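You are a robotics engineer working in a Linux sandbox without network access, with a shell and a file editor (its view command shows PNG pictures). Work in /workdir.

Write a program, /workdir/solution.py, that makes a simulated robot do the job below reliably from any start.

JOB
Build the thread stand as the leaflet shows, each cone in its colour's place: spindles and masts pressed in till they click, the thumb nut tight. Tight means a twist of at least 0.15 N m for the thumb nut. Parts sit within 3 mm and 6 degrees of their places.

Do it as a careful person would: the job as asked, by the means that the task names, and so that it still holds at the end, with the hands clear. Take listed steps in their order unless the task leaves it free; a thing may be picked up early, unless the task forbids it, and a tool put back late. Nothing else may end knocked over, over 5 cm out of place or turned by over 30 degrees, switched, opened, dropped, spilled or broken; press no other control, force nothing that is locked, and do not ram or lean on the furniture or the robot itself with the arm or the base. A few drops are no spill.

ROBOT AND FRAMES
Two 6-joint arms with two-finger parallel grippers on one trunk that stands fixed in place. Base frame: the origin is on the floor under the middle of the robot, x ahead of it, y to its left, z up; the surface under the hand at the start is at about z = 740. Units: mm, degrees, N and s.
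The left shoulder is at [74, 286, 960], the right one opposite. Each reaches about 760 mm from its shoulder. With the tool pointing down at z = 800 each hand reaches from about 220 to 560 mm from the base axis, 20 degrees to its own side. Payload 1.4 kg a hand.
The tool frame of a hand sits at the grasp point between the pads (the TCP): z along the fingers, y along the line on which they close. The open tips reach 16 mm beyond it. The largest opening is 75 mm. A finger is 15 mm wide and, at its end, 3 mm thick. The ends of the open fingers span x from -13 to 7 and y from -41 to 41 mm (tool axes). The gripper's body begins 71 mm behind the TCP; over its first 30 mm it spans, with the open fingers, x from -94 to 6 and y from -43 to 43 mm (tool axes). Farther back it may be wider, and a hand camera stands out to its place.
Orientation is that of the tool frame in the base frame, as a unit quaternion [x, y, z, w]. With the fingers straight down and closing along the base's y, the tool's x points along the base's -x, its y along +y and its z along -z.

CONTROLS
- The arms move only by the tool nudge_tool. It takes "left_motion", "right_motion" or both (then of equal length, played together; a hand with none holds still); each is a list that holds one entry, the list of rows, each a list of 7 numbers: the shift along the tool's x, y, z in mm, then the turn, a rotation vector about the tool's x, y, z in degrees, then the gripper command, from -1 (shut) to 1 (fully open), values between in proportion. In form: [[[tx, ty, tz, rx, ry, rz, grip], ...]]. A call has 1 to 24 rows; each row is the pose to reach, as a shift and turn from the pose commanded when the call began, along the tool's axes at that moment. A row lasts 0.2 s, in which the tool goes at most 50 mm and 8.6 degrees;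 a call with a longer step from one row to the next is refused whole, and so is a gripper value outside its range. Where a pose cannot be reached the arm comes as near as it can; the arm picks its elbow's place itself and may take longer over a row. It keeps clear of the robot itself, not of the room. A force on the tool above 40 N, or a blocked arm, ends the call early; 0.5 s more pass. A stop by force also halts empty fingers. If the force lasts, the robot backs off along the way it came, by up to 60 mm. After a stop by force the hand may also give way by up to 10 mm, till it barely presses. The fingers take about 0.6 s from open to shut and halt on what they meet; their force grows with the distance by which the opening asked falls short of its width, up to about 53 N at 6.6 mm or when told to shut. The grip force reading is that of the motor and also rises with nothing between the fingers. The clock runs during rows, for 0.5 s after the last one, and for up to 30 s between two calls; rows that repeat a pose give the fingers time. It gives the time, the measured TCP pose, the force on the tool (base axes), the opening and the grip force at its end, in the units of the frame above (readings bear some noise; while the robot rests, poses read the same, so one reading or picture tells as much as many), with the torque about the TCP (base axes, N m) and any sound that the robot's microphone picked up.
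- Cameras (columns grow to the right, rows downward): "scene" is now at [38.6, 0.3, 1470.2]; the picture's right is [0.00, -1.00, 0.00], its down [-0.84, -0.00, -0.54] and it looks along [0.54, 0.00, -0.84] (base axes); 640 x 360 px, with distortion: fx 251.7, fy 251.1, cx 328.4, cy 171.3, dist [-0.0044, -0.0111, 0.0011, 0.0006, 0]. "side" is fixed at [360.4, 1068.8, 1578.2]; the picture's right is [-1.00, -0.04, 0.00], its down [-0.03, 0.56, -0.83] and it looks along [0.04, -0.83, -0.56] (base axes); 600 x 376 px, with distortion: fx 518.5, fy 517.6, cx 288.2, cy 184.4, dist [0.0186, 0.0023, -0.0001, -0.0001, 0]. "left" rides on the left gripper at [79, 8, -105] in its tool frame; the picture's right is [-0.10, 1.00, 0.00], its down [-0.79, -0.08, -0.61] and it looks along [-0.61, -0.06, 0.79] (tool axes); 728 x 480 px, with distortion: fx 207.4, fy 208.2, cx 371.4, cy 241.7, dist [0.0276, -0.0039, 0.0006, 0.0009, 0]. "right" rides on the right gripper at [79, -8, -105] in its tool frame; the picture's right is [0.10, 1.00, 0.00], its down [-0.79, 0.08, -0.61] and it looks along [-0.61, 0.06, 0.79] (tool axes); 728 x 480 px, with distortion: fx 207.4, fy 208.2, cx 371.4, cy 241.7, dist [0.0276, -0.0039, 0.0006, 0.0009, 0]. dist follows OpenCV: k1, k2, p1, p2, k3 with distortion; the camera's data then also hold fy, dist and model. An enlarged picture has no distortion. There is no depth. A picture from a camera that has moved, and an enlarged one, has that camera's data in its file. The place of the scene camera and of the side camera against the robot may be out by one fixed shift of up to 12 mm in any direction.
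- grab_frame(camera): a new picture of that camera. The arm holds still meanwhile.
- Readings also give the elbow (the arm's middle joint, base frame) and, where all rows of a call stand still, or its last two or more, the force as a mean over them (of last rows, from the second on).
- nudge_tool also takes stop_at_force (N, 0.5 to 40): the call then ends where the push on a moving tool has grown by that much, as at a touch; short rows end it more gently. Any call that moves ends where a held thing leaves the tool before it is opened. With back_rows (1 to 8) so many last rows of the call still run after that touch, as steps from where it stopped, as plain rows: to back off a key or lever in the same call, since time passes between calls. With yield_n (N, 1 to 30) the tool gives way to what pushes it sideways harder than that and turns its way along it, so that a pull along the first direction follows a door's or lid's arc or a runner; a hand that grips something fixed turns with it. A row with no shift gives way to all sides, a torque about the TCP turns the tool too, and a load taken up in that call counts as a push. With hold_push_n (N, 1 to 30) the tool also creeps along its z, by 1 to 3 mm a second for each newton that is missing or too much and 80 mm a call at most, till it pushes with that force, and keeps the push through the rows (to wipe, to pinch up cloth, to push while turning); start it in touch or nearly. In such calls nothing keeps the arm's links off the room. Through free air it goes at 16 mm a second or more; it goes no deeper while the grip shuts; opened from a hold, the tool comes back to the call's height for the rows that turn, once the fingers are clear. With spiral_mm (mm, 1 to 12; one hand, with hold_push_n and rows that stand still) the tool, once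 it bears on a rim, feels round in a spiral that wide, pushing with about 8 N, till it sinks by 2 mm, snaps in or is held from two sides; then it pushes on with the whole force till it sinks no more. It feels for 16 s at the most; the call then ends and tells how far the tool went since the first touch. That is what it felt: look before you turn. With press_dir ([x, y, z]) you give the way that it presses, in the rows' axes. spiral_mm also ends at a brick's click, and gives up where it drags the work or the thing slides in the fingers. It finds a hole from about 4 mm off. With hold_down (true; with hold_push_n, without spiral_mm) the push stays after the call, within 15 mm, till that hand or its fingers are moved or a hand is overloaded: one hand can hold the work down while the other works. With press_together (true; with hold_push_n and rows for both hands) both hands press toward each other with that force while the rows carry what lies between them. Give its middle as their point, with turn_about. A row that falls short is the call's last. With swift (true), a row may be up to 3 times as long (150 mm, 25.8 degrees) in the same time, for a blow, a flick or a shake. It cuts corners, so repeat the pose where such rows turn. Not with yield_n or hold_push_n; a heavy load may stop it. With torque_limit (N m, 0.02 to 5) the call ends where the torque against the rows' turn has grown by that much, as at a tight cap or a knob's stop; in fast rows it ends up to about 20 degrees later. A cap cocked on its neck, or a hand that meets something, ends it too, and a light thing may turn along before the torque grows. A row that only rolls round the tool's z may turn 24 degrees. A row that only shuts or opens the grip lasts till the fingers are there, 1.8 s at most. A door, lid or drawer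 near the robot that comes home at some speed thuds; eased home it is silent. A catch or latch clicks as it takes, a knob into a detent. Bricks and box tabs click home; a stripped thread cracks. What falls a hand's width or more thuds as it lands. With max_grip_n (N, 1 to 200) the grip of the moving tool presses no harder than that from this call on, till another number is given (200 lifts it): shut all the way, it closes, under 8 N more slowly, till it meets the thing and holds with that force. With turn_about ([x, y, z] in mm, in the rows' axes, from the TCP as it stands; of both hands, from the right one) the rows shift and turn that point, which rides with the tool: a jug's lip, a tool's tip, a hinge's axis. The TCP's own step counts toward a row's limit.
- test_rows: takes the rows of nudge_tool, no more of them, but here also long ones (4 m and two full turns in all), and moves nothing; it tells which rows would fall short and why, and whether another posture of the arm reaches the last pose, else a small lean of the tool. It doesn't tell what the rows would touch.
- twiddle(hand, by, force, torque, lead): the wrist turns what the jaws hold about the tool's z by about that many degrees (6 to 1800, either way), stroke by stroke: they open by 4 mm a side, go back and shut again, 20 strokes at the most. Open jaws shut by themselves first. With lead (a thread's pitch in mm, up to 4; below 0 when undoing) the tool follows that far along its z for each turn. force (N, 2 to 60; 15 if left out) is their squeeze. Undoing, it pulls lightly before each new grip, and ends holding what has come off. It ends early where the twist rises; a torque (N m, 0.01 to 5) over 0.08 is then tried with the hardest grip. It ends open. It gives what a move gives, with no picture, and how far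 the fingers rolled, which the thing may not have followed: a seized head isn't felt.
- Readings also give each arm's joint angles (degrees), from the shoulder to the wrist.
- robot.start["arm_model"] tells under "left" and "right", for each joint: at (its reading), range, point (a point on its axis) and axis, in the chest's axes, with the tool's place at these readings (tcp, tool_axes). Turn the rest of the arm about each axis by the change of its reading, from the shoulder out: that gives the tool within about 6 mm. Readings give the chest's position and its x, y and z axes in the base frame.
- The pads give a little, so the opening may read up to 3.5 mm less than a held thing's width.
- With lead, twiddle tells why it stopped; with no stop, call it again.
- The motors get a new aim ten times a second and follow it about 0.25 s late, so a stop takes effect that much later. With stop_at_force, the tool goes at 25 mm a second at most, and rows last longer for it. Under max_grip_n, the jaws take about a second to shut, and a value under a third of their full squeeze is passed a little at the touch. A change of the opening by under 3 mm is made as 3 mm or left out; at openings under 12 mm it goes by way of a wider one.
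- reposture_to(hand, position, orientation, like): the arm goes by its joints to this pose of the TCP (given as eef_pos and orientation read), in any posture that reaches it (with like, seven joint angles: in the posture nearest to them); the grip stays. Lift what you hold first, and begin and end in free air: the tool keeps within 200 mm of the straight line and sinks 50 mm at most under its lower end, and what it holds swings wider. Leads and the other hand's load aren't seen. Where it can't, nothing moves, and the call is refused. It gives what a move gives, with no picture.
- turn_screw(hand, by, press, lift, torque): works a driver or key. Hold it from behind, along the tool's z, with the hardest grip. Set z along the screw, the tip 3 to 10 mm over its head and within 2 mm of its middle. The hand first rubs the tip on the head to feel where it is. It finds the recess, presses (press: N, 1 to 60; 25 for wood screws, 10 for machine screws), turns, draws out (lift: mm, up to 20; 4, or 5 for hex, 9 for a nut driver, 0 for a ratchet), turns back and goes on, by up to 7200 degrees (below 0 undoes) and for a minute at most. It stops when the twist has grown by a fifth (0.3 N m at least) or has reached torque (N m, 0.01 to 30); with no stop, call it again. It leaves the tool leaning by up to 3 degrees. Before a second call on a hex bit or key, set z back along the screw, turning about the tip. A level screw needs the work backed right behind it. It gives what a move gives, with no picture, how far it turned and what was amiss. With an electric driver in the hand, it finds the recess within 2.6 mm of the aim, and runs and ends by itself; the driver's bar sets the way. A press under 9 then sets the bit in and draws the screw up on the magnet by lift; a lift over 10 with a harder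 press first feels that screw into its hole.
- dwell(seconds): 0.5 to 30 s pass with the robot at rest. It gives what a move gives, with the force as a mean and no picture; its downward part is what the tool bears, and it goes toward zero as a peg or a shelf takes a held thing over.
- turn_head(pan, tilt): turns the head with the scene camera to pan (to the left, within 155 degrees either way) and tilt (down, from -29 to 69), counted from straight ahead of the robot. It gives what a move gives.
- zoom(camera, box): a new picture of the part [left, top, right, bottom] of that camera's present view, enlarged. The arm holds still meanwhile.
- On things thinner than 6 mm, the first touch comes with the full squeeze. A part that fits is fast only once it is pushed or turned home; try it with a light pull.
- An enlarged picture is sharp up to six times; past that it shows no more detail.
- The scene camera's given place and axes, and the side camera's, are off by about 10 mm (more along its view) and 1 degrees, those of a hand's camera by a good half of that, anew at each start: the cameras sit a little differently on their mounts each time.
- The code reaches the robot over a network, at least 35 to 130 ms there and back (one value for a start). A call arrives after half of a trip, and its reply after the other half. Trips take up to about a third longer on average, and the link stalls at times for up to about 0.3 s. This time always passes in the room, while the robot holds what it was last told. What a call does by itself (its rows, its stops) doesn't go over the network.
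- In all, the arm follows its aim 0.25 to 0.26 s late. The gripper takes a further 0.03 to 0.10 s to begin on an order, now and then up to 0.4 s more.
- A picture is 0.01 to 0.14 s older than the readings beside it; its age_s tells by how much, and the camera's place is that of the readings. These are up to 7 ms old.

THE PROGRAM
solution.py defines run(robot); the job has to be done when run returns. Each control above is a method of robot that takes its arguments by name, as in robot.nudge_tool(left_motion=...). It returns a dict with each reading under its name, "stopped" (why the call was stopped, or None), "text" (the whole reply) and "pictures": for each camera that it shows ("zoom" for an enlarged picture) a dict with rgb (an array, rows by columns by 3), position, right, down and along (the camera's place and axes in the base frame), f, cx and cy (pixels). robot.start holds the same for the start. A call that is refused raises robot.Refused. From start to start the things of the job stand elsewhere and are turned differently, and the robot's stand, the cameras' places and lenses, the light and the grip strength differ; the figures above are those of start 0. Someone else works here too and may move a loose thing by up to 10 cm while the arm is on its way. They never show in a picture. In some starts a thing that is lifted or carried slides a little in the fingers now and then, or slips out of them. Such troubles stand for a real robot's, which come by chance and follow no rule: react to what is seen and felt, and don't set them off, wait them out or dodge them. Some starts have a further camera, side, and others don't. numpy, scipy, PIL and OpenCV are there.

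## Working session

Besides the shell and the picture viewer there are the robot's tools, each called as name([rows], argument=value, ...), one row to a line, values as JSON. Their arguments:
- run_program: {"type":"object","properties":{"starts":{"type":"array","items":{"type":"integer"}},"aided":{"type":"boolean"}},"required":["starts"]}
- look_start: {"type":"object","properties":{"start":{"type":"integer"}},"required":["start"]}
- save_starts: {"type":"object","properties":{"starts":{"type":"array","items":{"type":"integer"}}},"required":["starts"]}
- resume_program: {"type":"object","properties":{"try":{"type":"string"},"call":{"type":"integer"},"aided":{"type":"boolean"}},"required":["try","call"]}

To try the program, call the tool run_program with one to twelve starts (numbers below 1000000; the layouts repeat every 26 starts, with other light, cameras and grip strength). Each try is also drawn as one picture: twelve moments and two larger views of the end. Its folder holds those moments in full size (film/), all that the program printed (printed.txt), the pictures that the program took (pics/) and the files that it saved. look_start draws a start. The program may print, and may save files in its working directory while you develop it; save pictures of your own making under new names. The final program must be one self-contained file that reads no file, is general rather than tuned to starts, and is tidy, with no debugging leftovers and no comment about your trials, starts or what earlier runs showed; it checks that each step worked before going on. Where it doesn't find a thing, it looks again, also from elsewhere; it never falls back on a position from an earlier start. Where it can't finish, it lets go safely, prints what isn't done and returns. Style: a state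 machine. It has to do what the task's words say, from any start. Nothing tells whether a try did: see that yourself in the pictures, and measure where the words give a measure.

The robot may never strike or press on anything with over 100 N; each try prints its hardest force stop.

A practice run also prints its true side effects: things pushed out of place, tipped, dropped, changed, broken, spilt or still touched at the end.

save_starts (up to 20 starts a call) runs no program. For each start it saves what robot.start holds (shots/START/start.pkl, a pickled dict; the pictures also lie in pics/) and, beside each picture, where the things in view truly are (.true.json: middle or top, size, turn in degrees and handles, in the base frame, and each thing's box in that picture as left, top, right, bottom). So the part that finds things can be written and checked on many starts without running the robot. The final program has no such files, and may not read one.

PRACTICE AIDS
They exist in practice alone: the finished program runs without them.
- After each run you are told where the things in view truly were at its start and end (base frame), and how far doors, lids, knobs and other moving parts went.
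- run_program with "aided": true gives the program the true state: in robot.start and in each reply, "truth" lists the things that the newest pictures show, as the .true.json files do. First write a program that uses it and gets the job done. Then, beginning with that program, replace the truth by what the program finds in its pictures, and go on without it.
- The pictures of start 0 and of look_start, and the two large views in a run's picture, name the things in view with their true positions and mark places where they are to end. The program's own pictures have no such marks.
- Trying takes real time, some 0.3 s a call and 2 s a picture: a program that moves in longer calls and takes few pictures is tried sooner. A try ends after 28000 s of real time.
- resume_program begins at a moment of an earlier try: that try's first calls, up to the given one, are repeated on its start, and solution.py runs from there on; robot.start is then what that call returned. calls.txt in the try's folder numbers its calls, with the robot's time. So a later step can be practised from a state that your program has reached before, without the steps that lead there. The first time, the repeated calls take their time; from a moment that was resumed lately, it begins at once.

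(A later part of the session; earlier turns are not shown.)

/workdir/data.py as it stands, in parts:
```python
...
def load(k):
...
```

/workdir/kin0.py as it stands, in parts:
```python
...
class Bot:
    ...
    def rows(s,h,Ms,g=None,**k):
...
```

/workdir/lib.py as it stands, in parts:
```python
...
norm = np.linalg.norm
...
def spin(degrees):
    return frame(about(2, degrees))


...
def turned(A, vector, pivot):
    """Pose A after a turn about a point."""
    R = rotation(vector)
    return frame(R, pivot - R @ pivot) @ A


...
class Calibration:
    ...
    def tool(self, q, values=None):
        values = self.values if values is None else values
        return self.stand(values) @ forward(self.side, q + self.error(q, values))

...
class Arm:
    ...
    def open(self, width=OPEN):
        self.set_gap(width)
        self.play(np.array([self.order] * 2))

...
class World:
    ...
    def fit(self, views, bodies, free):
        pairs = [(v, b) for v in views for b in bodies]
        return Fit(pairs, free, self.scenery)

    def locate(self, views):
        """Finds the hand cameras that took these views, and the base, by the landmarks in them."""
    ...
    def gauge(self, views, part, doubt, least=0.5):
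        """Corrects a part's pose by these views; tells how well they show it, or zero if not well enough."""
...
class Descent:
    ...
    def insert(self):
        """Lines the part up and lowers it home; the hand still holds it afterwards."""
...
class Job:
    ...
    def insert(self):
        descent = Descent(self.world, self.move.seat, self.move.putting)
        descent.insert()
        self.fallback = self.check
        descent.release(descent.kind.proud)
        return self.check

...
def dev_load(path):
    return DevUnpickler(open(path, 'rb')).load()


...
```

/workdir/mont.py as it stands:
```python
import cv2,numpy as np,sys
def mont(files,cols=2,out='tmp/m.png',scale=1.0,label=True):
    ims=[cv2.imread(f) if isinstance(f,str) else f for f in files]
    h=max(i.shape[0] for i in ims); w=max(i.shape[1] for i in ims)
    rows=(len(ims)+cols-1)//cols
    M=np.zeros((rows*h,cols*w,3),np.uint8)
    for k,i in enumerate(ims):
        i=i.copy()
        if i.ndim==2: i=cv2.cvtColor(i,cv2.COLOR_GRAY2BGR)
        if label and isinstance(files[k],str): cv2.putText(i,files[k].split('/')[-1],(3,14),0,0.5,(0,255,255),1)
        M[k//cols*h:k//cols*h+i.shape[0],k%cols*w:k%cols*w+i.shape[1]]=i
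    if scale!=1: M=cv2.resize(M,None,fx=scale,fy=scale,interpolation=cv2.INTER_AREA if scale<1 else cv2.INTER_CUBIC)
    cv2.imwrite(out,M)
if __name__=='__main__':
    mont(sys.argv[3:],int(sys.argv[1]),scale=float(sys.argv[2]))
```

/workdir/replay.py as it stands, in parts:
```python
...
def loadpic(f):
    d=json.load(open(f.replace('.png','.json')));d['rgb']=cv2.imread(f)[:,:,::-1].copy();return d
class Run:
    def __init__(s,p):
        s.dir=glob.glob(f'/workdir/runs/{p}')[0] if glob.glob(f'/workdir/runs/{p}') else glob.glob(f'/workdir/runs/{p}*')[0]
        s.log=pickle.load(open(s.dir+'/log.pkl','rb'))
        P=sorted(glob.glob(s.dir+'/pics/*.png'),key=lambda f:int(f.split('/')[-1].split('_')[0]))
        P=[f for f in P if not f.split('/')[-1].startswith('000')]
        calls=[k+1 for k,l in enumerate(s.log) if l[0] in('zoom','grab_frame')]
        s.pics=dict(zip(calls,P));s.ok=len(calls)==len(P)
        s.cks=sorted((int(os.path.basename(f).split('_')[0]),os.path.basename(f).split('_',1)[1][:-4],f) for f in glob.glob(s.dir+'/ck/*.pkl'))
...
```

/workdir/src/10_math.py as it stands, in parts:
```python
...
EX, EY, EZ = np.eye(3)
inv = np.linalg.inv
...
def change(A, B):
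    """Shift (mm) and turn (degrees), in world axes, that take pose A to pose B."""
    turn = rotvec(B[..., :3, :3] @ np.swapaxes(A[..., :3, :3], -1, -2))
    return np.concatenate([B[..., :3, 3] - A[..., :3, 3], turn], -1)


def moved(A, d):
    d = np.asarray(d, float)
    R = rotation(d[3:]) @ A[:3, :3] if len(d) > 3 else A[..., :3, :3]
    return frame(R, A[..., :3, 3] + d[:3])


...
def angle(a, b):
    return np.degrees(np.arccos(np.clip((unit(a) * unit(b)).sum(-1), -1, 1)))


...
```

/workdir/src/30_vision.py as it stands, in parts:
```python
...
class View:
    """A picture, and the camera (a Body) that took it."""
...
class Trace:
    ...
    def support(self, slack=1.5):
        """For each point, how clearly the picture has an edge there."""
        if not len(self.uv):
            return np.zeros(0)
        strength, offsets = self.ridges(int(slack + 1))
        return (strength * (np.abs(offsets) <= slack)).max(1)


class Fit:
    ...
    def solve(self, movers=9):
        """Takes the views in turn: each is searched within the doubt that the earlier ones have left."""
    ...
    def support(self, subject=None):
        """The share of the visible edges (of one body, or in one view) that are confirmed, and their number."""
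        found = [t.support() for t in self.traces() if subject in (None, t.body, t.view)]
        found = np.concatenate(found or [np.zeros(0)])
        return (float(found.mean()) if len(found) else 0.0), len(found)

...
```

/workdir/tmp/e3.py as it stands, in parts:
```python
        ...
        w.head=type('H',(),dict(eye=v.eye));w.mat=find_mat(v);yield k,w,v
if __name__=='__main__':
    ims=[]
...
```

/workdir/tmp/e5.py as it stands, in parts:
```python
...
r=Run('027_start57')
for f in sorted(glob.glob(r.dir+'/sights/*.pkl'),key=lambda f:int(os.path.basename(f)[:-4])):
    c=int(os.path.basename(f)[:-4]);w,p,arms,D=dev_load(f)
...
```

View /workdir/tmp/m.png

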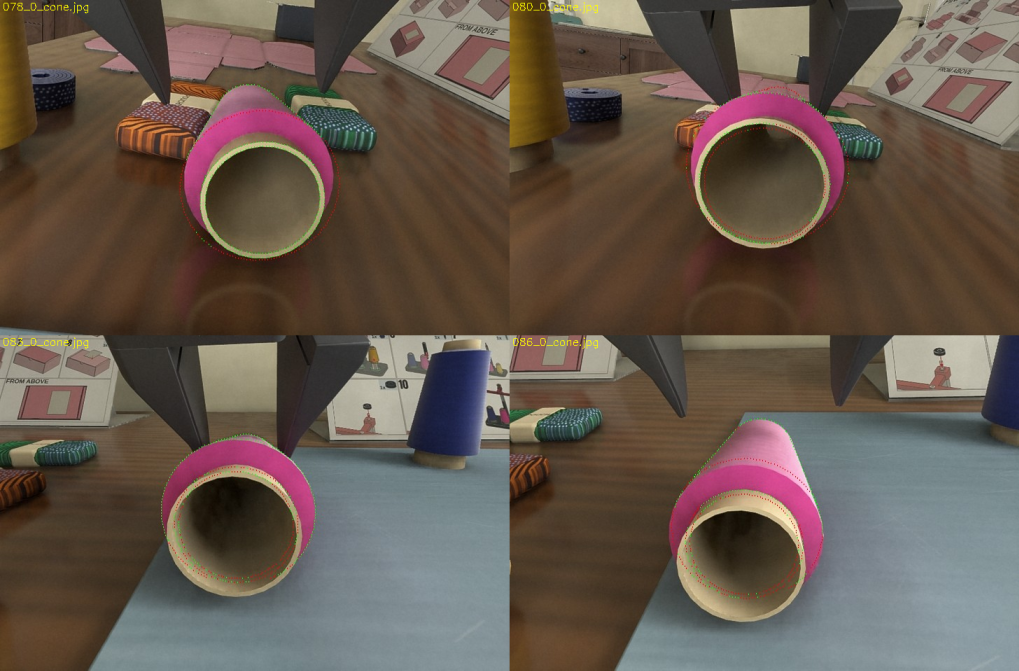

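```bash
cd /workdir; cat > tmp/bench.py <<'E'
import sys;sys.path.insert(0,'/workdir')
from replay import *
import time
lib.dev_fit=lambda *a:None
def cases(prefixes,held=True):
    for p in prefixes:
      for d in sorted(glob.glob(f'runs/{p}*')):
        r=Run(d[5:])
        for f in sorted(glob.glob(d+'/sights/*.pkl'),key=lambda f:int(os.path.basename(f)[:-4])):
            c=int(os.path.basename(f)[:-4]);w,part,arms,doubts=dev_load(f)
            if held!=(part.parent in [a.eye for a in w.arms]): continue
            views=[View(loadpic(r.pics[c-len(arms)+1+k]),a.eye) for k,a in enumerate(arms)]
            w.locate(views)
            yield d[5:],c,w,part,arms,doubts,views
if __name__=='__main__':
    for name,c,w,part,arms,doubts,views in cases(['029_start61']):
        arm=arms[0];start=part.local;p0=part.pose
        out=[]
        for dz in range(8,-33,-4):
            part.local=start;part.pose=moved(part.pose,EZ*dz)
            s=w.gauge(views,part,doubts[0],0);out.append((round(s,2),dz,change(p0,part.pose).round(1)))
        print(c,len(views),[o[0] for o in out],max(out,key=lambda o:o[0]),(inv(part.pose)@arm.tool.pose)[:3,3].round(1))
        part.local=start;part.pose=moved(part.pose,max(out,key=lambda o:o[0])[2]);print('   grip pt',(inv(part.pose)@arm.tool.pose)[:3,3].round(1),angle(part.axis,arm.tool.axis))
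E
python3 tmp/bench.py; sed -n '/^def spread/,/^$/p;/^def moved/,/^$/p;/^def change/,/^$/p' src/10_math.py; grep -E "^\[(8[0-9]|9[0-9])\]" runs/029_start61/say.txt | cut -c1-150
```

```text
60 2 [0.56, 0.83, 0.83, 0.85, 0.85, 0.37, 0.47, 0.54, 0.59, 0.58, 0.61] (0.85, -4, array([-0.4,  0.6,  0. , -0. , -0.1,  0. ])) [-0.7  1.2 84.6]
   grip pt [-0.9  1.4 51.9] 140.42614808488003
89 2 [0.5, 0.51, 0.54, 0.61, 0.82, 0.84, 0.81, 0.81, 0.66, 0.7, 0.72] (0.84, -12, array([ -1.7,   1. , -12.6,   0.9,   1.6,   0. ])) [-2.   3.4 79.3]
   grip pt [-2.   3.3 63.5] 122.59940719606566
103 1 [0.57, 0.56, 0.54, 0.61, 0.65, 0.88, 0.87, 0.87, 0.71, 0.8, 0.79] (0.88, -12, array([ -1.8,   1.4, -15.5,   1.1,   1.5,   0.1])) [-1.3  2.  77.3]
   grip pt [-1.8  2.9 63.2] 122.15787127041916
118 2 [0.51, 0.54, 0.56, 0.57, 0.53, 0.79, 0.8, 0.8, 0.81, 0.7, 0.71] (0.81, -24, array([ -1. ,   0.7, -17.4,   1. ,   1.6,   0.1])) [-2.3  3.8 73.9]
   grip pt [-2.1  3.5 62.9] 122.23578732995104
def change(A, B):
    """Shift (mm) and turn (degrees), in world axes, that take pose A to pose B."""
    turn = rotvec(B[..., :3, :3] @ np.swapaxes(A[..., :3, :3], -1, -2))
    return np.concatenate([B[..., :3, 3] - A[..., :3, 3], turn], -1)

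def moved(A, d):
    d = np.asarray(d, float)
    R = rotation(d[3:]) @ A[:3, :3] if len(d) > 3 else A[..., :3, :3]
    return frame(R, A[..., :3, 3] + d[:3])

def spread(mm, degrees):
    """Covariance of a pose; each figure is one number or one per world axis."""
    return np.diag(np.r_[np.broadcast_to(mm, 3), np.broadcast_to(degrees, 3)].astype(float) ** 2 + 1e-8)
[82] gap 7.0 miss [ 0.17  0.73 -0.73  0.23 -0.05 -0.15]
[83] STATE carry tries 1 t 128.8
[84] fit18 spindle sup 0.80/84 spindle[0.0 0.2 -0.3 0.8 0.1 -0.1]
[84] in hand True [-0.44  0.97 -0.47 -0.64 -0.04  0.06] 7.0
[84] STATE insert tries 1 t 128.8
[89] fit19 locate sup 0.81/788 lens[-1.0 0.2 0.4 0.1 -0.0 -0.2] lens[-0.8 -0.8 0.7 -0.1 -0.0 -0.1] base[0.3 0.4 0.0 0.0 -0.0 0.2] 0.79 0.82
[89] fit20 spindle sup 0.54/198 spindle[-1.1 0.8 3.0 0.7 1.2 0.1] 0.62 0.44
[89] fit21 spindle sup 0.58/198 spindle[-1.2 0.8 3.0 0.9 1.4 -0.0] 0.64 0.52
[90] aligned 2 [  1.73  -0.49 -12.65  -0.37  -1.02   0.46] [-0.3  -0.16 15.77 -0.04  0.22 29.9 ]
[93] glided [-0.17 -0.53 15.32  0.11 -0.09 30.13]
[94] push 0.9 12.3 0.0 [-0.29 -0.36 15.15  0.14 -0.03 30.1 ] [-2.3  2.5  4.3]
[95] push 1.5 15.2 2.0 [ 0.74  0.67 15.48  0.6   0.17 30.28] [-2.1  0.7  4.4]
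[96] push 1.5 15.5 3.5 [ 0.84  0.73 15.52  0.6   0.29 30.21] [-2.4  0.4  2.8]
[97] push 1.5 15.5 5.0 [ 1.39  0.82 14.73  0.65  0.53 30.02] [-8.4  3.8  6.4]
[98] TROUBLE Setback('the spindle does not go into its place')
[98] STATE recover tries 2 t 174.3
```

```bash
cd /workdir; cat > tmp/b2.py <<'E'
import sys;sys.path.insert(0,'/workdir');sys.path.insert(0,'/workdir/tmp')
from bench import *
def gauge(w,views,part,doubt):
    before,found=part.local,[]
    for phase in (0,11,22,-11) if part.kind=='holder' else (0,):
        part.local=before@spin(phase)
        s,n=w.fit(views,[part],{part:doubt}).solve().support()
        found.append((n*(s-.35),s,n,part.pose))
    return max(found,key=by_score)
dice=np.random.default_rng(0);out=[]
for name,c,w,part,arms,doubts,views in cases([sys.argv[1]]):
    ref=gauge(w,views,part,doubts[0])
    if ref[1]<.62: print('skip',name,c,part.kind,ref[1]);continue
    arm=arms[0];T=arm.tool.pose
    for slide,piv in((0,0),(dice.uniform(3,9),dice.normal()*3),(dice.uniform(9,22),dice.normal()*3),(dice.uniform(0,8),dice.normal()*12)):
        if part.kind in('dish','collar','nut','guide'): slide*=.35
        start=moved(turned(ref[3],T[:3,1]*piv,T[:3,3]),EZ*slide+dice.normal(size=3)*.6);res=[]
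        for k,dz in((0,0),(1,0),(0,-5),(0,-10),(0,-15),(0,-20),(1,-10)):
            part.pose=moved(start,EZ*dz);g=gauge(w,views,part,doubts[k]);
            res.append((*g[:3],norm(g[3][:3,3]-ref[3][:3,3]),angle(g[3][:3,2],ref[3][:3,2])))
            if k:
                part.pose=g[3];g=gauge(w,views,part,doubts[0]);res.append((*g[:3],norm(g[3][:3,3]-ref[3][:3,3]),angle(g[3][:3,2],ref[3][:3,2])))
        out.append((name,c,part.kind,len(views),slide,piv,ref[:3],np.array(res)))
pickle.dump(out,open(f'tmp/b2_{sys.argv[1]}.pkl','wb'))
E
nproc; for s in 027_start53 027_start62 029_start58 029_start59 029_start67 027_start57; do OMP_NUM_THREADS=1 OPENBLAS_NUM_THREADS=1 timeout 560 python3 tmp/b2.py $s & done; wait
```

```text
2
skip 029_start59 306 cone 0.4752965271472931
skip 029_start59 383 cone 0.474520206451416
skip 029_start59 385 cone 0.5491193532943726
skip 027_start62 249 dish 0.13632124662399292
```

```bash
cd /workdir; cat > tmp/b3.py <<'E'
import pickle,glob,numpy as np,collections
D=sum([pickle.load(open(f,'rb')) for f in glob.glob('tmp/b2_*.pkl')],[])
# rows: 0 tight,1 wide,2 wide+re,3..6 slides,7 wide-10,8 +re
def old(R):
    if R[0,1]>.68: return 0
    return 0 if R[0,1]>R[1,1]-.08 else 1
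def mk(rows,exit,bias):
    def f(R):
        if R[0,1]>exit: return 0
        s=R[rows,0].copy();s[1:]-=bias*R[rows,2][1:];return rows[s.argmax()]
    return f
A={'old':old}
for rows in([0,1,2],[0,2,4,6],[0,1,2,3,4,5,6],[0,2,8],list(range(9))):
  for exit,b in((.72,.03),(1,.03),(1,.0),(1,.06)): A[f'{rows} {exit} {b}']=mk(rows,exit,b)
print(len(D))
for n,f in A.items():
    bad=collections.Counter();z=0
    for i,(name,c,kind,nv,slide,piv,ref,R) in enumerate(D):
        k=f(R)
        if R[k,3]>1.5 or R[k,4]>2.5: bad[kind[:3]]+=1;z+=i%4==0
    print(n,sum(bad.values()),'still',z,dict(bad))
f=mk(list(range(9)),1,.03)
for i,(name,c,kind,nv,slide,piv,ref,R) in enumerate(D):
    k=f(R)
    if R[k,3]>1.5 or R[k,4]>2.5: print(name,c,kind,nv,round(slide),round(piv),np.round(ref,2),k,R[k].round(2),'best possible',R[:,3].min().round(1))
E
python3 tmp/b3.py | cut -c1-170 | head -60
```

```text
492
old 109 still 5 {'spi': 16, 'con': 23, 'bla': 19, 'sil': 16, 'gui': 13, 'hol': 21, 'col': 1}
[0, 1, 2] 0.72 0.03 87 still 6 {'spi': 14, 'con': 14, 'bla': 18, 'sil': 16, 'gui': 11, 'hol': 13, 'col': 1}
[0, 1, 2] 1 0.03 78 still 7 {'spi': 11, 'con': 14, 'bla': 14, 'sil': 15, 'gui': 11, 'hol': 12, 'col': 1}
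[0, 1, 2] 1 0.0 79 still 11 {'spi': 13, 'con': 13, 'bla': 15, 'sil': 13, 'gui': 12, 'hol': 11, 'col': 2}
[0, 1, 2] 1 0.06 79 still 6 {'spi': 12, 'con': 13, 'bla': 14, 'sil': 16, 'gui': 11, 'hol': 12, 'col': 1}
[0, 2, 4, 6] 0.72 0.03 59 still 5 {'spi': 6, 'bla': 10, 'sil': 13, 'gui': 11, 'hol': 12, 'con': 6, 'col': 1}
[0, 2, 4, 6] 1 0.03 49 still 6 {'spi': 3, 'bla': 3, 'sil': 13, 'gui': 11, 'hol': 12, 'con': 6, 'col': 1}
[0, 2, 4, 6] 1 0.0 50 still 10 {'spi': 4, 'bla': 3, 'sil': 12, 'gui': 14, 'hol': 10, 'con': 6, 'col': 1}
[0, 2, 4, 6] 1 0.06 49 still 6 {'spi': 4, 'bla': 3, 'sil': 13, 'gui': 11, 'hol': 11, 'con': 6, 'col': 1}
[0, 1, 2, 3, 4, 5, 6] 0.72 0.03 59 still 6 {'spi': 5, 'bla': 10, 'sil': 13, 'gui': 11, 'hol': 12, 'con': 7, 'col': 1}
[0, 1, 2, 3, 4, 5, 6] 1 0.03 48 still 7 {'spi': 2, 'bla': 3, 'sil': 12, 'gui': 11, 'hol': 12, 'con': 7, 'col': 1}
[0, 1, 2, 3, 4, 5, 6] 1 0.0 50 still 12 {'spi': 3, 'bla': 3, 'sil': 13, 'gui': 13, 'hol': 10, 'con': 6, 'col': 2}
[0, 1, 2, 3, 4, 5, 6] 1 0.06 47 still 6 {'spi': 2, 'bla': 3, 'sil': 13, 'gui': 11, 'hol': 11, 'con': 6, 'col': 1}
[0, 2, 8] 0.72 0.03 68 still 6 {'spi': 8, 'bla': 14, 'sil': 15, 'gui': 10, 'hol': 13, 'con': 7, 'col': 1}
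[0, 2, 8] 1 0.03 57 still 8 {'spi': 5, 'bla': 7, 'sil': 13, 'gui': 10, 'hol': 14, 'con': 7, 'col': 1}
[0, 2, 8] 1 0.0 60 still 11 {'spi': 6, 'bla': 8, 'sil': 14, 'gui': 12, 'hol': 12, 'con': 7, 'col': 1}
[0, 2, 8] 1 0.06 60 still 8 {'spi': 7, 'bla': 7, 'sil': 14, 'gui': 10, 'hol': 14, 'con': 7, 'col': 1}
[0, 1, 2, 3, 4, 5, 6, 7, 8] 0.72 0.03 62 still 7 {'spi': 5, 'bla': 10, 'sil': 15, 'gui': 10, 'hol': 13, 'con': 8, 'col': 1}
[0, 1, 2, 3, 4, 5, 6, 7, 8] 1 0.03 53 still 9 {'spi': 2, 'bla': 3, 'sil': 15, 'gui': 10, 'hol': 14, 'con': 8, 'col': 1}
[0, 1, 2, 3, 4, 5, 6, 7, 8] 1 0.0 53 still 13 {'spi': 3, 'bla': 3, 'sil': 16, 'gui': 11, 'hol': 12, 'con': 6, 'col': 2}
[0, 1, 2, 3, 4, 5, 6, 7, 8] 1 0.06 51 still 8 {'spi': 2, 'bla': 3, 'sil': 15, 'gui': 10, 'hol': 13, 'con': 7, 'col': 1}
027_start53 121 spindle 1 5 3 [29.82  0.75 75.  ] 2 [ 46.27   0.73 122.    10.75   0.85] best possible 1.0
027_start53 121 spindle 1 5 4 [29.82  0.75 75.  ] 0 [30.27  0.76 73.    3.02  3.89] best possible 0.9
027_start53 461 black mast 1 8 -1 [ 57.47   0.92 101.  ] 0 [ 55.86   0.85 112.     9.85   0.48] best possible 0.8
027_start53 461 black mast 1 21 0 [ 57.47   0.92 101.  ] 0 [5.941e+01 8.300e-01 1.230e+02 1.892e+01 1.000e-01] best possible 1.1
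027_start53 461 black mast 1 1 -10 [ 57.47   0.92 101.  ] 7 [ 60.72   0.83 127.     7.84   5.95] best possible 5.4
027_start53 486 silver mast 1 0 0 [ 64.03   0.84 131.  ] 0 [ 64.73   0.83 136.     5.19   2.53] best possible 0.6
027_start53 486 silver mast 1 4 4 [ 64.03   0.84 131.  ] 7 [ 65.98   0.84 134.     5.98   3.04] best possible 0.1
027_start53 486 silver mast 1 15 -4 [ 64.03   0.84 131.  ] 8 [ 65.09   0.84 132.     6.31   3.21] best possible 0.1
027_start53 486 silver mast 1 1 -21 [ 64.03   0.84 131.  ] 2 [ 62.97   0.83 130.     2.01   1.44] best possible 2.0
027_start53 514 guide 1 0 0 [130.28   0.8  288.  ] 0 [1.416e+02 8.100e-01 3.080e+02 2.190e+00 2.500e-01] best possible 2.2
027_start53 514 guide 1 2 1 [130.28   0.8  288.  ] 0 [1.4332e+02 8.1000e-01 3.0900e+02 2.9400e+00 2.7000e-01] best possible 0.3
027_start53 514 guide 1 7 3 [130.28   0.8  288.  ] 0 [148.06   0.82 318.     2.21   0.37] best possible 2.2
027_start53 514 guide 1 2 10 [130.28   0.8  288.  ] 0 [122.37   0.83 255.     7.18   5.15] best possible 7.2
027_start62 308 holder 2 0 0 [219.41   0.7  635.  ] 0 [2.3738e+02 7.1000e-01 6.6600e+02 3.6000e+00 1.4000e-01] best possible 0.0
027_start62 308 holder 2 8 -2 [219.41   0.7  635.  ] 5 [2.4826e+02 7.2000e-01 6.6500e+02 3.7000e+00 1.7000e-01] best possible 0.0
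027_start62 308 holder 2 11 0 [219.41   0.7  635.  ] 7 [2.4918e+02 7.3000e-01 6.6000e+02 3.0700e+00 1.1000e-01] best possible 0.0
027_start62 308 holder 2 5 -7 [219.41   0.7  635.  ] 4 [2.4713e+02 7.2000e-01 6.6400e+02 3.7400e+00 2.2000e-01] best possible 0.0
027_start62 357 cone 1 2 22 [ 72.48   0.74 186.  ] 1 [ 51.58   0.65 170.     6.24   0.95] best possible 6.2
027_start62 496 silver mast 1 5 -3 [ 73.72   0.88 140.  ] 4 [ 75.62   0.89 141.     2.93   2.78] best possible 0.0
027_start62 496 silver mast 1 15 -2 [ 73.72   0.88 140.  ] 8 [ 75.97   0.89 142.     2.78   2.62] best possible 0.2
027_start62 496 silver mast 1 3 -14 [ 73.72   0.88 140.  ] 7 [ 74.     0.87 143.     3.83   2.65] best possible 0.4
027_start62 568 guide 1 0 0 [106.46   0.77 255.  ] 0 [112.81   0.81 246.     7.39   5.56] best possible 0.3
027_start62 568 guide 1 2 4 [106.46   0.77 255.  ] 1 [120.28   0.82 257.    12.17   9.19] best possible 2.2
027_start62 568 guide 1 1 18 [106.46   0.77 255.  ] 7 [119.76   0.81 258.    12.21   9.22] best possible 7.9
027_start62 593 collar 2 1 -17 [34.92  0.73 93.  ] 3 [46.77  0.83 98.    0.37  3.96] best possible 0.0
029_start58 331 cone 1 6 2 [ 70.04   0.72 187.  ] 0 [ 68.23   0.75 172.     7.45   1.19] best possible 0.0
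029_start58 331 cone 1 19 -2 [ 70.04   0.72 187.  ] 8 [ 69.83   0.75 173.     7.11   0.6 ] best possible 0.1
029_start58 331 cone 1 2 22 [ 70.04   0.72 187.  ] 1 [ 71.63   0.76 174.     6.88   0.36] best possible 6.9
029_start58 374 cone 1 0 0 [ 61.22   0.67 189.  ] 1 [ 62.45   0.71 173.     4.42   2.46] best possible 0.0
029_start58 374 cone 1 9 -4 [ 61.22   0.67 189.  ] 1 [ 64.93   0.72 174.     4.36   2.51] best possible 0.0
029_start58 374 cone 1 13 -1 [ 61.22   0.67 189.  ] 1 [ 63.52   0.71 175.     4.4    2.46] best possible 0.0
027_start57 474 silver mast 1 0 0 [ 64.09   0.82 135.  ] 0 [ 63.99   0.85 127.     1.52   0.81] best possible 1.5
027_start57 474 silver mast 1 6 1 [ 64.09   0.82 135.  ] 0 [ 64.72   0.86 127.     3.47   2.61] best possible 0.5
027_start57 474 silver mast 1 20 3 [ 64.09   0.82 135.  ] 7 [ 68.76   0.87 131.     4.4    3.15] best possible 3.2
027_start57 474 silver mast 1 6 10 [ 64.09   0.82 135.  ] 0 [ 65.5    0.86 129.     6.72   4.95] best possible 2.5
029_start67 368 holder 1 0 0 [ 6.73  0.69 20.  ] 8 [18.18  0.55 92.    3.28  8.17] best possible 0.3
029_start67 368 holder 1 5 1 [ 6.73  0.69 20.  ] 8 [30.96  0.74 80.    7.34  7.21] best possible 1.5
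029_start67 368 holder 1 10 1 [ 6.73  0.69 20.  ] 1 [21.32  0.62 78.    4.76  7.13] best possible 0.6
```

```bash
cd /workdir; cat src/57_survey.py
```

```text
# ---------------------------------------------------------------- searching pictures for things

# A colour is a line in (red less green, blue less green, lightness), counted from the mat's tone, and its width.
COLOURS = {
    'green': ((-0.25, -0.3, -0.4), (-0.58, -0.46, -0.4), (0.12, 0.12, 0.8)),
    'navy': ((0.08, 0.17, -0.3), (0.0, 0.48, -0.3), (0.08, 0.08, 0.8)),
    'pink': ((0.3, 0.18, 0.2), (0.9, 0.46, -0.1), (0.11, 0.09, 0.8)),
    'yellow': ((0.1, -0.42, 0.2), (0.28, -0.95, -0.2), (0.1, 0.1, 0.8)),
    'brass': ((0.22, -0.55, -0.8), (0.34, -0.95, -0.3), (0.11, 0.13, 0.8)),
    'glare': ((0.07, -0.1, 0.5), (0.12, -0.6, 0.3), (0.06, 0.06, 0.12)),
    'red': ((0.75, -0.1, -0.4), (1.15, -0.2, -0.4), (0.14, 0.12, 0.8)),
    'wood': ((0.15, -0.22, 0.3), (0.25, -0.33, -0.3), (0.05, 0.06, 0.4)),
    'white': ((0.12, -0.11, -0.35), (0.1, -0.08, 0.5), (0.04, 0.05, 0.2)),
    'paper': ((0.12, -0.1, -0.6), (0.09, -0.08, 0.6), (0.07, 0.07, 0.3)),
    'grey': ((0.09, -0.05, -0.7), (0.11, -0.08, 0.3), (0.035, 0.045, 0.3)),
    'slate': ((0.09, -0.02, -0.9), (0.1, -0.02, -0.1), (0.035, 0.04, 0.3)),
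    'black': ((0.08, -0.04, -1.2), (0.12, -0.09, -0.6), (0.05, 0.06, 0.2)),
}
PAINT = {'base': ['black'], 'leaflet': ['paper'], 'spindle block': ['wood'], 'mast block': ['wood'],
         'spindle': ['grey'], 'dish': ['green'], 'holder': ['white'], 'navy cone': ['navy'], 'pink cone': ['pink'],
         'yellow cone': ['yellow'], 'black mast': ['black'], 'silver mast': ['grey'], 'guide': ['red'],
         'collar': ['slate'], 'nut': ['brass', 'glare']}
BLOCKS = {'spindle': ('spindle block', 3.8), 'black mast': ('mast block', 3.0), 'silver mast': ('mast block', 3.0)}
CELL = 2.0
PLAN = np.dstack(np.meshgrid(np.arange(270, 1300, CELL), np.arange(-760, 860, CELL), [MAT_TOP], indexing='ij'))
WORKPLACE = (np.abs(PLAN[..., 0] - 605) < 315) & (np.abs(PLAN[..., 1]) < 740)
EYE_DOUBT = spread(14, 1.5)
PEG_HEIGHT, CLUTTER_HEIGHT = 8.0, 25.0


def blurred(image, mm):
    return cv2.GaussianBlur(np.float32(image), (0, 0), mm / CELL)


def likeness(tint, colour):
    """From 0 to 1: how near each tint is to the colour."""
    a, b, width = np.float32(COLOURS[colour])
    way, off = (b - a) / width, (tint - a) / width
    off -= np.clip(off @ way / (way @ way), 0, 1)[..., None] * way
    return np.exp(-((off ** 2).sum(-1) / 3) ** 2)


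def find_mat(view):
    """Finds the pale blue mat, and by its outline the true pose of the camera."""
    blue = view.tone[..., 2] - view.tone[..., 0]
    mask = cv2.morphologyEx(np.uint8(blue > np.percentile(blue, 93) - 0.2), cv2.MORPH_OPEN, np.ones((9, 9)))
    plan = view.sample(np.float32(mask), view.project(PLAN[::4, ::4])[0]) * view.covers(PLAN[::4, ::4])
    offsets = np.dstack(np.meshgrid(*[np.arange(-60, 61) * 4 * CELL] * 2, indexing='ij'))
    found = []
    for turn in range(-30, 31, 2):
        beyond = (np.abs(offsets @ about(2, turn)[:2, :2]) - MAT_HALF).max(2)
        match = cv2.filter2D(plan, -1, np.float32(2 * (beyond < 0) - (beyond < 30)), borderType=cv2.BORDER_CONSTANT)
        found.append((match.max(), shift(*PLAN[::4, ::4].reshape(-1, 3)[match.argmax()]) @ spin(turn)))
    mat = Body('mat', max(found, key=by_score)[1])
    sketch = copy.copy(view)
    sketch.tone = cv2.GaussianBlur(np.float32(np.dstack([mask] * 3)), (0, 0), 0.8)
    fit = Fit([(sketch, mat)], {view.eye: EYE_DOUBT, mat: spread((15, 15, 0), (0, 0, 1.5))})
    fit.search().refine((12, 8, 5, 3, 2)).pairs = [(view, mat)]
    if fit.refine((2, 1.5, 1)).support()[0] < 0.55:
        raise Setback('the mat was not found')
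    return mat


class Scan:
    """A view laid out on the table's plan, where things are sought by colour and proven by their edges."""

    def __init__(self, world, view):
        self.world, self.view = world, view
        self.tone = view.sample(view.tone, view.project(PLAN)[0])
        self.seen = view.covers(PLAN)
        self.on_mat = world.off_mat(PLAN)[0]
        bare = self.open_ground() & (self.on_mat < -8)
        if bare.sum() < 300:
            raise Setback('too little of the mat is in view')
        mixing = np.float32([[1, 0, 1 / 3], [-1, -1, 1 / 3], [0, 1, 1 / 3]])
        self.tint = (self.tone - np.median(self.tone[bare], axis=0)) @ mixing
        self.sharp = (norm(np.dstack(np.gradient(self.tone, axis=(0, 1))), axis=2) > 0.13) & (np.abs(self.on_mat) > 4)

    def backdrop(self, points):
        """The spots of the plan before which these points appear."""
        eye = self.view.eye.at
        return eye + (points - eye) * (eye[2] - MAT_TOP) / np.maximum(eye[2] - points[..., 2:], 20)

    def cast(self, points):
        """The cells (column, row) of these points' spots."""
        return ((self.backdrop(points) - PLAN[0, 0]) / CELL)[..., 1::-1]

    def draw(self, canvas, shape, pose, corner=(0, 0)):
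        for corners in shape.corners:
            cells = np.clip(self.cast(apply(pose, corners)) - corner, -3000, 3000)
            cv2.fillConvexPoly(canvas, cv2.convexHull(np.int32(cells * 16)), 1, shift=4)
        return canvas

    def open_ground(self, but=()):
        """The cells that are in view and that nothing known hides."""
        known = np.zeros(self.seen.shape, np.uint8)
        for body in self.world.scenery(self.view.eye):
            if body.kind != 'mat' and body not in but and self.view.faces(body):
                self.draw(known, body.shape, body.pose)
        return self.seen & (cv2.dilate(known, np.ones((3, 3))) == 0)

    def evidence(self, name, but=()):
        """For each cell: 1 if it has this thing's colour, -1 if not, 0 if it cannot be seen."""
        return (2 * np.max([likeness(self.tint, colour) for colour in PAINT[name]], axis=0) - 1) * self.open_ground(but)

    def spots(self, evidence, size, count):
        """The middles of sharply outlined patches of about this size that have the colour, the clearest first."""
        colour = np.maximum(evidence, 0) * (np.abs(self.on_mat) > 2.5)
        score = (blurred(colour, size / 2) - 0.8 * blurred(colour, min(size * 1.5, 120))) * WORKPLACE
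        score *= np.minimum(blurred(self.sharp * (evidence != 0), size / 2) * size / 3, 1)
        peaks = (score == cv2.dilate(score, np.ones((int(size / CELL) * 2 + 1,) * 2))) & (score > 0.04)
        return PLAN[peaks][np.argsort(-score[peaks])][:count]

    def placed(self, shape, R, spot):
        """The pose, turned by R and resting on the ground, in which the shape's middle appears before the spot."""
        ray = spot - self.view.eye.at
        height = (MAT_TOP + TABLE_TOP) / 2 + R[2] @ shape.ball[0] - (shape.tips @ R[2]).min()
        for _ in range(2):
            middle = spot + ray * (height - spot[2]) / ray[2]
            pose = self.world.grounded(shape, frame(R, middle - R @ shape.ball[0]))
            height = apply(pose, shape.ball[0])[2]
        return moved(pose, (spot + ray * (height - spot[2]) / ray[2] - middle) * (1, 1, 0))

    def match(self, evidence, shape, pose, play):
        """How well the shape's silhouette fits the evidence at best within so many millimetres, and the shift to there."""
        cells = self.cast(apply(pose, shape.tips))
        low, high, play = np.int32(cells.min(0)) - 4, np.int32(cells.max(0)) + 6, int(play / CELL)
        if (high - low).max() > 600:
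            return -1.0, np.zeros(3)
        inner = self.draw(np.zeros((high - low)[::-1], np.uint8), shape, pose, low)
        band = cv2.dilate(inner, np.ones((7, 7))) - inner
        kernel = np.float32(inner / max(inner.sum(), 1) - 0.5 * band / max(band.sum(), 1))
        around = cv2.warpAffine(evidence, np.c_[np.eye(2), play - low], tuple(int(n) for n in high - low + 2 * play))
        _, best, _, cell = cv2.minMaxLoc(cv2.matchTemplate(around, kernel, cv2.TM_CCORR))
        return best / 1.5, np.array([cell[1] - play, cell[0] - play, 0]) * CELL

    def guesses(self, evidence, shape, turns, spot):
        """Poses near the spot, one for each of the orientations, with their fit to the evidence."""
        found = []
        for R in turns:
            fit, way = self.match(evidence, shape, self.placed(shape, R, spot), 0.7 * shape.ball[1])
            found.append((fit, self.placed(shape, R, spot + way)))
        return found

    def turns(self, part, spot):
        """The orientations in which the part may rest at the spot; at the mat's edge it may lean."""
        kind, radius = KINDS[part.kind], part.shape.ball[1]
        turns = [about(2, yaw) @ rest[:3, :3] for rest in kind.rests
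                 for yaw in ([0] if kind.round and abs(rest[2, 2]) > 0.9 else range(0, 360, 12 if radius > 20 else 20))]
        beyond, outward = self.world.off_mat(spot)
        if abs(beyond) < radius + 15:
            lean = np.cross(EZ, outward) * np.degrees(np.arctan2(6.5, radius))
            turns += [rotation(lean * k) @ R for R in turns if abs(R[2, 2]) > 0.9 for k in (1, 1.8)]
        return turns

    def prove(self, body, evidence, guesses, doubt, tries):
        """Gives the body the guessed pose that explains the most edges, made exact by them; tells how sure that is."""
        guesses = sorted(guesses, key=lambda guess: -guess[0] - 0.08 * (guess[1][2, 2] > 0.5))
        found = [(0.0, 0.0, body.pose)]
        for fit, body.pose in guesses[:tries]:
            if fit > max(0.2, guesses[0][0] - 0.15) and self.world.gauge([self.view], body, doubt(body), 0.35):
                edges = Trace(self.view, body, self.world.scenery(self.view.eye), 2.0).support(1.2)
                fit = self.match(evidence, body.shape, body.pose, CELL)[0]
                if fit > 0.2 and len(edges) > 40:
                    worth = (edges - 0.35).sum() * (fit + 0.5) * (0.8 if body.axis[2] < -0.5 else 1)
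                    found.append((worth, edges.mean() + 0.4 * fit, body.pose))
        _, score, body.pose = max(found, key=by_score)
        return score

    def doubt(self, part):
        """How far a resting part may be from a guess."""
        if abs(self.world.off_mat(part.middle)[0]) > part.shape.ball[1] + 5:
            return spread((2.5, 2.5, 0.3), (0.7, 0.7, 5))
        ray = np.r_[unit(part.middle - self.view.eye.at), 0, 0, 0]
        return spread((2.5, 2.5, 1), (4, 4, 5)) + np.outer(ray, ray) * 4

    def parts(self, name, count, but=()):
        """Up to so many loose parts of this name that are not known yet, the surest first."""
        evidence, found = self.evidence(name, but), []
        size = np.sort(np.ptp(Part(name, FLAT).shape.tips, axis=0))[1] * 0.6 + 2
        phantoms = [p for p in self.world.phantoms if p.name == name and self.view.eye is self.world.head.eye]
        for spot in self.spots(evidence, min(size, 30), count + 7):
            if sum(score > 0.95 for score, _ in found) >= count:
                break
            part = Part(name, FLAT)
            guesses = self.guesses(evidence, part.shape, self.turns(part, spot), spot)
            score = self.prove(part, evidence, guesses, self.doubt, 26 if size < 25 else 6)
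            score -= 0.3 * sum(norm(p.middle - part.middle) < 15 for p in phantoms)
            say('spot', name, spot, round(max(g[0] for g in guesses), 2), round(score, 2), part.at, angle(part.axis, EZ).round())  #DEV
            part.score = score  #DEV
            twins = [entry for entry in found if norm(part.middle - entry[1].middle) < size]
            if score > max([0.65] + [twin[0] for twin in twins]):
                found = [entry for entry in found if entry not in twins] + [(score, part)]
        return [part for _, part in sorted(found, key=by_score, reverse=True)[:count]]

    def upright(self, kind, size, count, yaws):
        """Things of this kind that stand level, with their scores, the best first."""
        evidence, found = self.evidence(kind), []
        evidence[self.on_mat < 4 if kind == 'leaflet' else self.on_mat > 12] = -1
        for spot in self.spots(evidence, size, count):
            body = Body(kind, FLAT)
            for _ in range(4 if kind == 'leaflet' else 1):
                guesses = self.guesses(evidence, body.shape, about(2, yaws), spot)
                spot = self.backdrop(apply(max(guesses, key=by_score)[1], body.shape.ball[0]))
            score = self.prove(body, evidence, guesses, lambda _: spread((3, 3, 0), (0, 0, 4)), 6)
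            say('spot', kind, spot, round(max(g[0] for g in guesses), 2), round(score, 2), body.at, bearing(body.pose[:3, 0]).round())  #DEV
            if score:
                found.append((score, body))
        return sorted(found, key=by_score, reverse=True)

    def find_stock(self):
        """Adds the missing spindles and masts that stand in blocks, and these blocks."""
        world, found = self.world, []
        for kind in dict.fromkeys(stand for name, (stand, _) in BLOCKS.items() if world.missing(name)):
            blocks = [block for _, block in self.upright(kind, 16, 9, np.arange(-45, 45, 15))]
            for block in blocks + [b for b in world.fixtures if b.kind == kind]:
                for name in [name for name, (stand, _) in BLOCKS.items() if stand == kind]:
                    stand = Body(kind, block.pose)
                    part = Part(name, shift(z=BLOCKS[name][1]), KINDS[name].lead, stand)
                    fit = Fit([(self.view, stand), (self.view, part)], {stand: spread((2, 2, 0), (0, 0, 3))},
                              lambda _: [stand, part]).search().refine()
                    part.attach(None)
                    found.append((min(fit.support(part)[0], fit.support(stand)[0] + 0.1), stand, part))
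        for score, stand, part in sorted(found, key=by_score, reverse=True):
            if score > 0.5 and world.missing(part.name) and all(norm(p.at - part.at) > 25 for p in world.parts):
                say('stocked', part.name, round(score, 2), stand.at, bearing(stand.pose[:3, 0]).round())  #DEV
                world.fixtures = [b for b in world.fixtures if norm(b.at - stand.at) > 25] + [stand]
                world.parts.append(part)

    def find_parts(self, names):
        """Adds those of these parts that are missing and in view."""
        world = self.world
        for name in names:
            if world.missing(name):
                world.parts += self.parts(name, world.missing(name))
            if world.missing(name) and PAINT[name] != PAINT['base']:
                world.parts += self.parts(name, world.missing(name), but=[world.base])
        for collar in world.loose('collar'):
            self.seat_on_peg(collar)

    def seat_on_peg(self, collar):
        """The collar is kept on a peg, which it hides from above."""
        pegs = [b for b in self.world.fixtures if b.kind == 'peg']
        ray = collar.at - self.view.eye.at
        raised = moved(collar.pose, ray * (MAT_TOP + PEG_HEIGHT - collar.at[2]) / ray[2])
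        if collar.axis[2] > 0.9 and (not pegs or norm(raised[:2, 3] - pegs[0].at[:2]) < 4):
            collar.pose = raised
            if not pegs:
                self.world.fixtures.append(Body('peg', shift(*raised[:2, 3], MAT_TOP)))

    def find_base(self):
        world = self.world
        base = world.base or Body('base', FLAT)
        before = base.pose
        if not world.base or not world.gauge([self.view], base, BASE_PUSHED, 0.6):
            base.pose = shift(z=-1000)
            found = [body.pose for score, body in self.upright('base', 70, 3, np.arange(0, 360, 10)) if score > 0.7]
            base.pose = found[0] if found else before
            if not found:
                raise Setback('the base was not found')
        if norm(change(before, base.pose)) < 2:
            base.pose = before
        else:
            world.base, world.base_play = base, BASE_PUSHED

    def shows(self, part, least):
        """Whether the part is about where it is thought to be, or cannot be seen from here."""
        probe = len(Trace(self.view, part, self.world.scenery(self.view.eye)).uv)
        before = part.local
        support = self.world.gauge([self.view], part, spread((1.5, 1.5, 1.5), 1.5), least)
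        if part.seat or norm(change(before, part.local)[:3]) < 3:
            part.local = before
        return probe < 20 or support > 0

    def review(self):
        """Forgets the parts that are no longer where they were."""
        world = self.world
        uppermost = {tuple(p.seat.local[:2, 3]): p for p in sorted(world.fitted(), key=lambda p: p.seat.step)}
        gone = [p for p in world.loose() if not self.shows(p, 0.5)]
        gone += [p for p in uppermost.values() if not KINDS[p.kind].snaps and not self.shows(p, 0.35)]
        say('gone', [p.name for p in gone])  #DEV
        world.parts = [p for p in world.parts if p not in gone]

    def clutter(self):
        """Low solids round whatever else shows edges on the workplace."""
        on_table = apply(inv(self.world.mat.pose), PLAN)[..., 0] > -MAT_HALF[0]
        ground = cv2.erode(np.uint8(self.open_ground() & WORKPLACE & on_table), np.ones((5, 5)))
        mask = cv2.morphologyEx(ground * self.sharp, cv2.MORPH_CLOSE, np.ones((7, 7)))
        mask = cv2.morphologyEx(mask, cv2.MORPH_OPEN, np.ones((7, 7)))
        found = []
        for outline in cv2.findContours(mask, cv2.RETR_EXTERNAL, cv2.CHAIN_APPROX_SIMPLE)[0]:
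            if cv2.contourArea(outline) * CELL ** 2 > 500:
                cells = cv2.approxPolyDP(cv2.convexHull(outline), 1.0, True)[:, 0]
                ring = PLAN[cells[:, 1], cells[:, 0], :2]
                solid = Shape().solid(np.vstack([level(ring, z) for z in (TABLE_TOP, TABLE_TOP + CLUTTER_HEIGHT)]))
                found.append(Body('clutter', FLAT, shape=solid))
        return found
```

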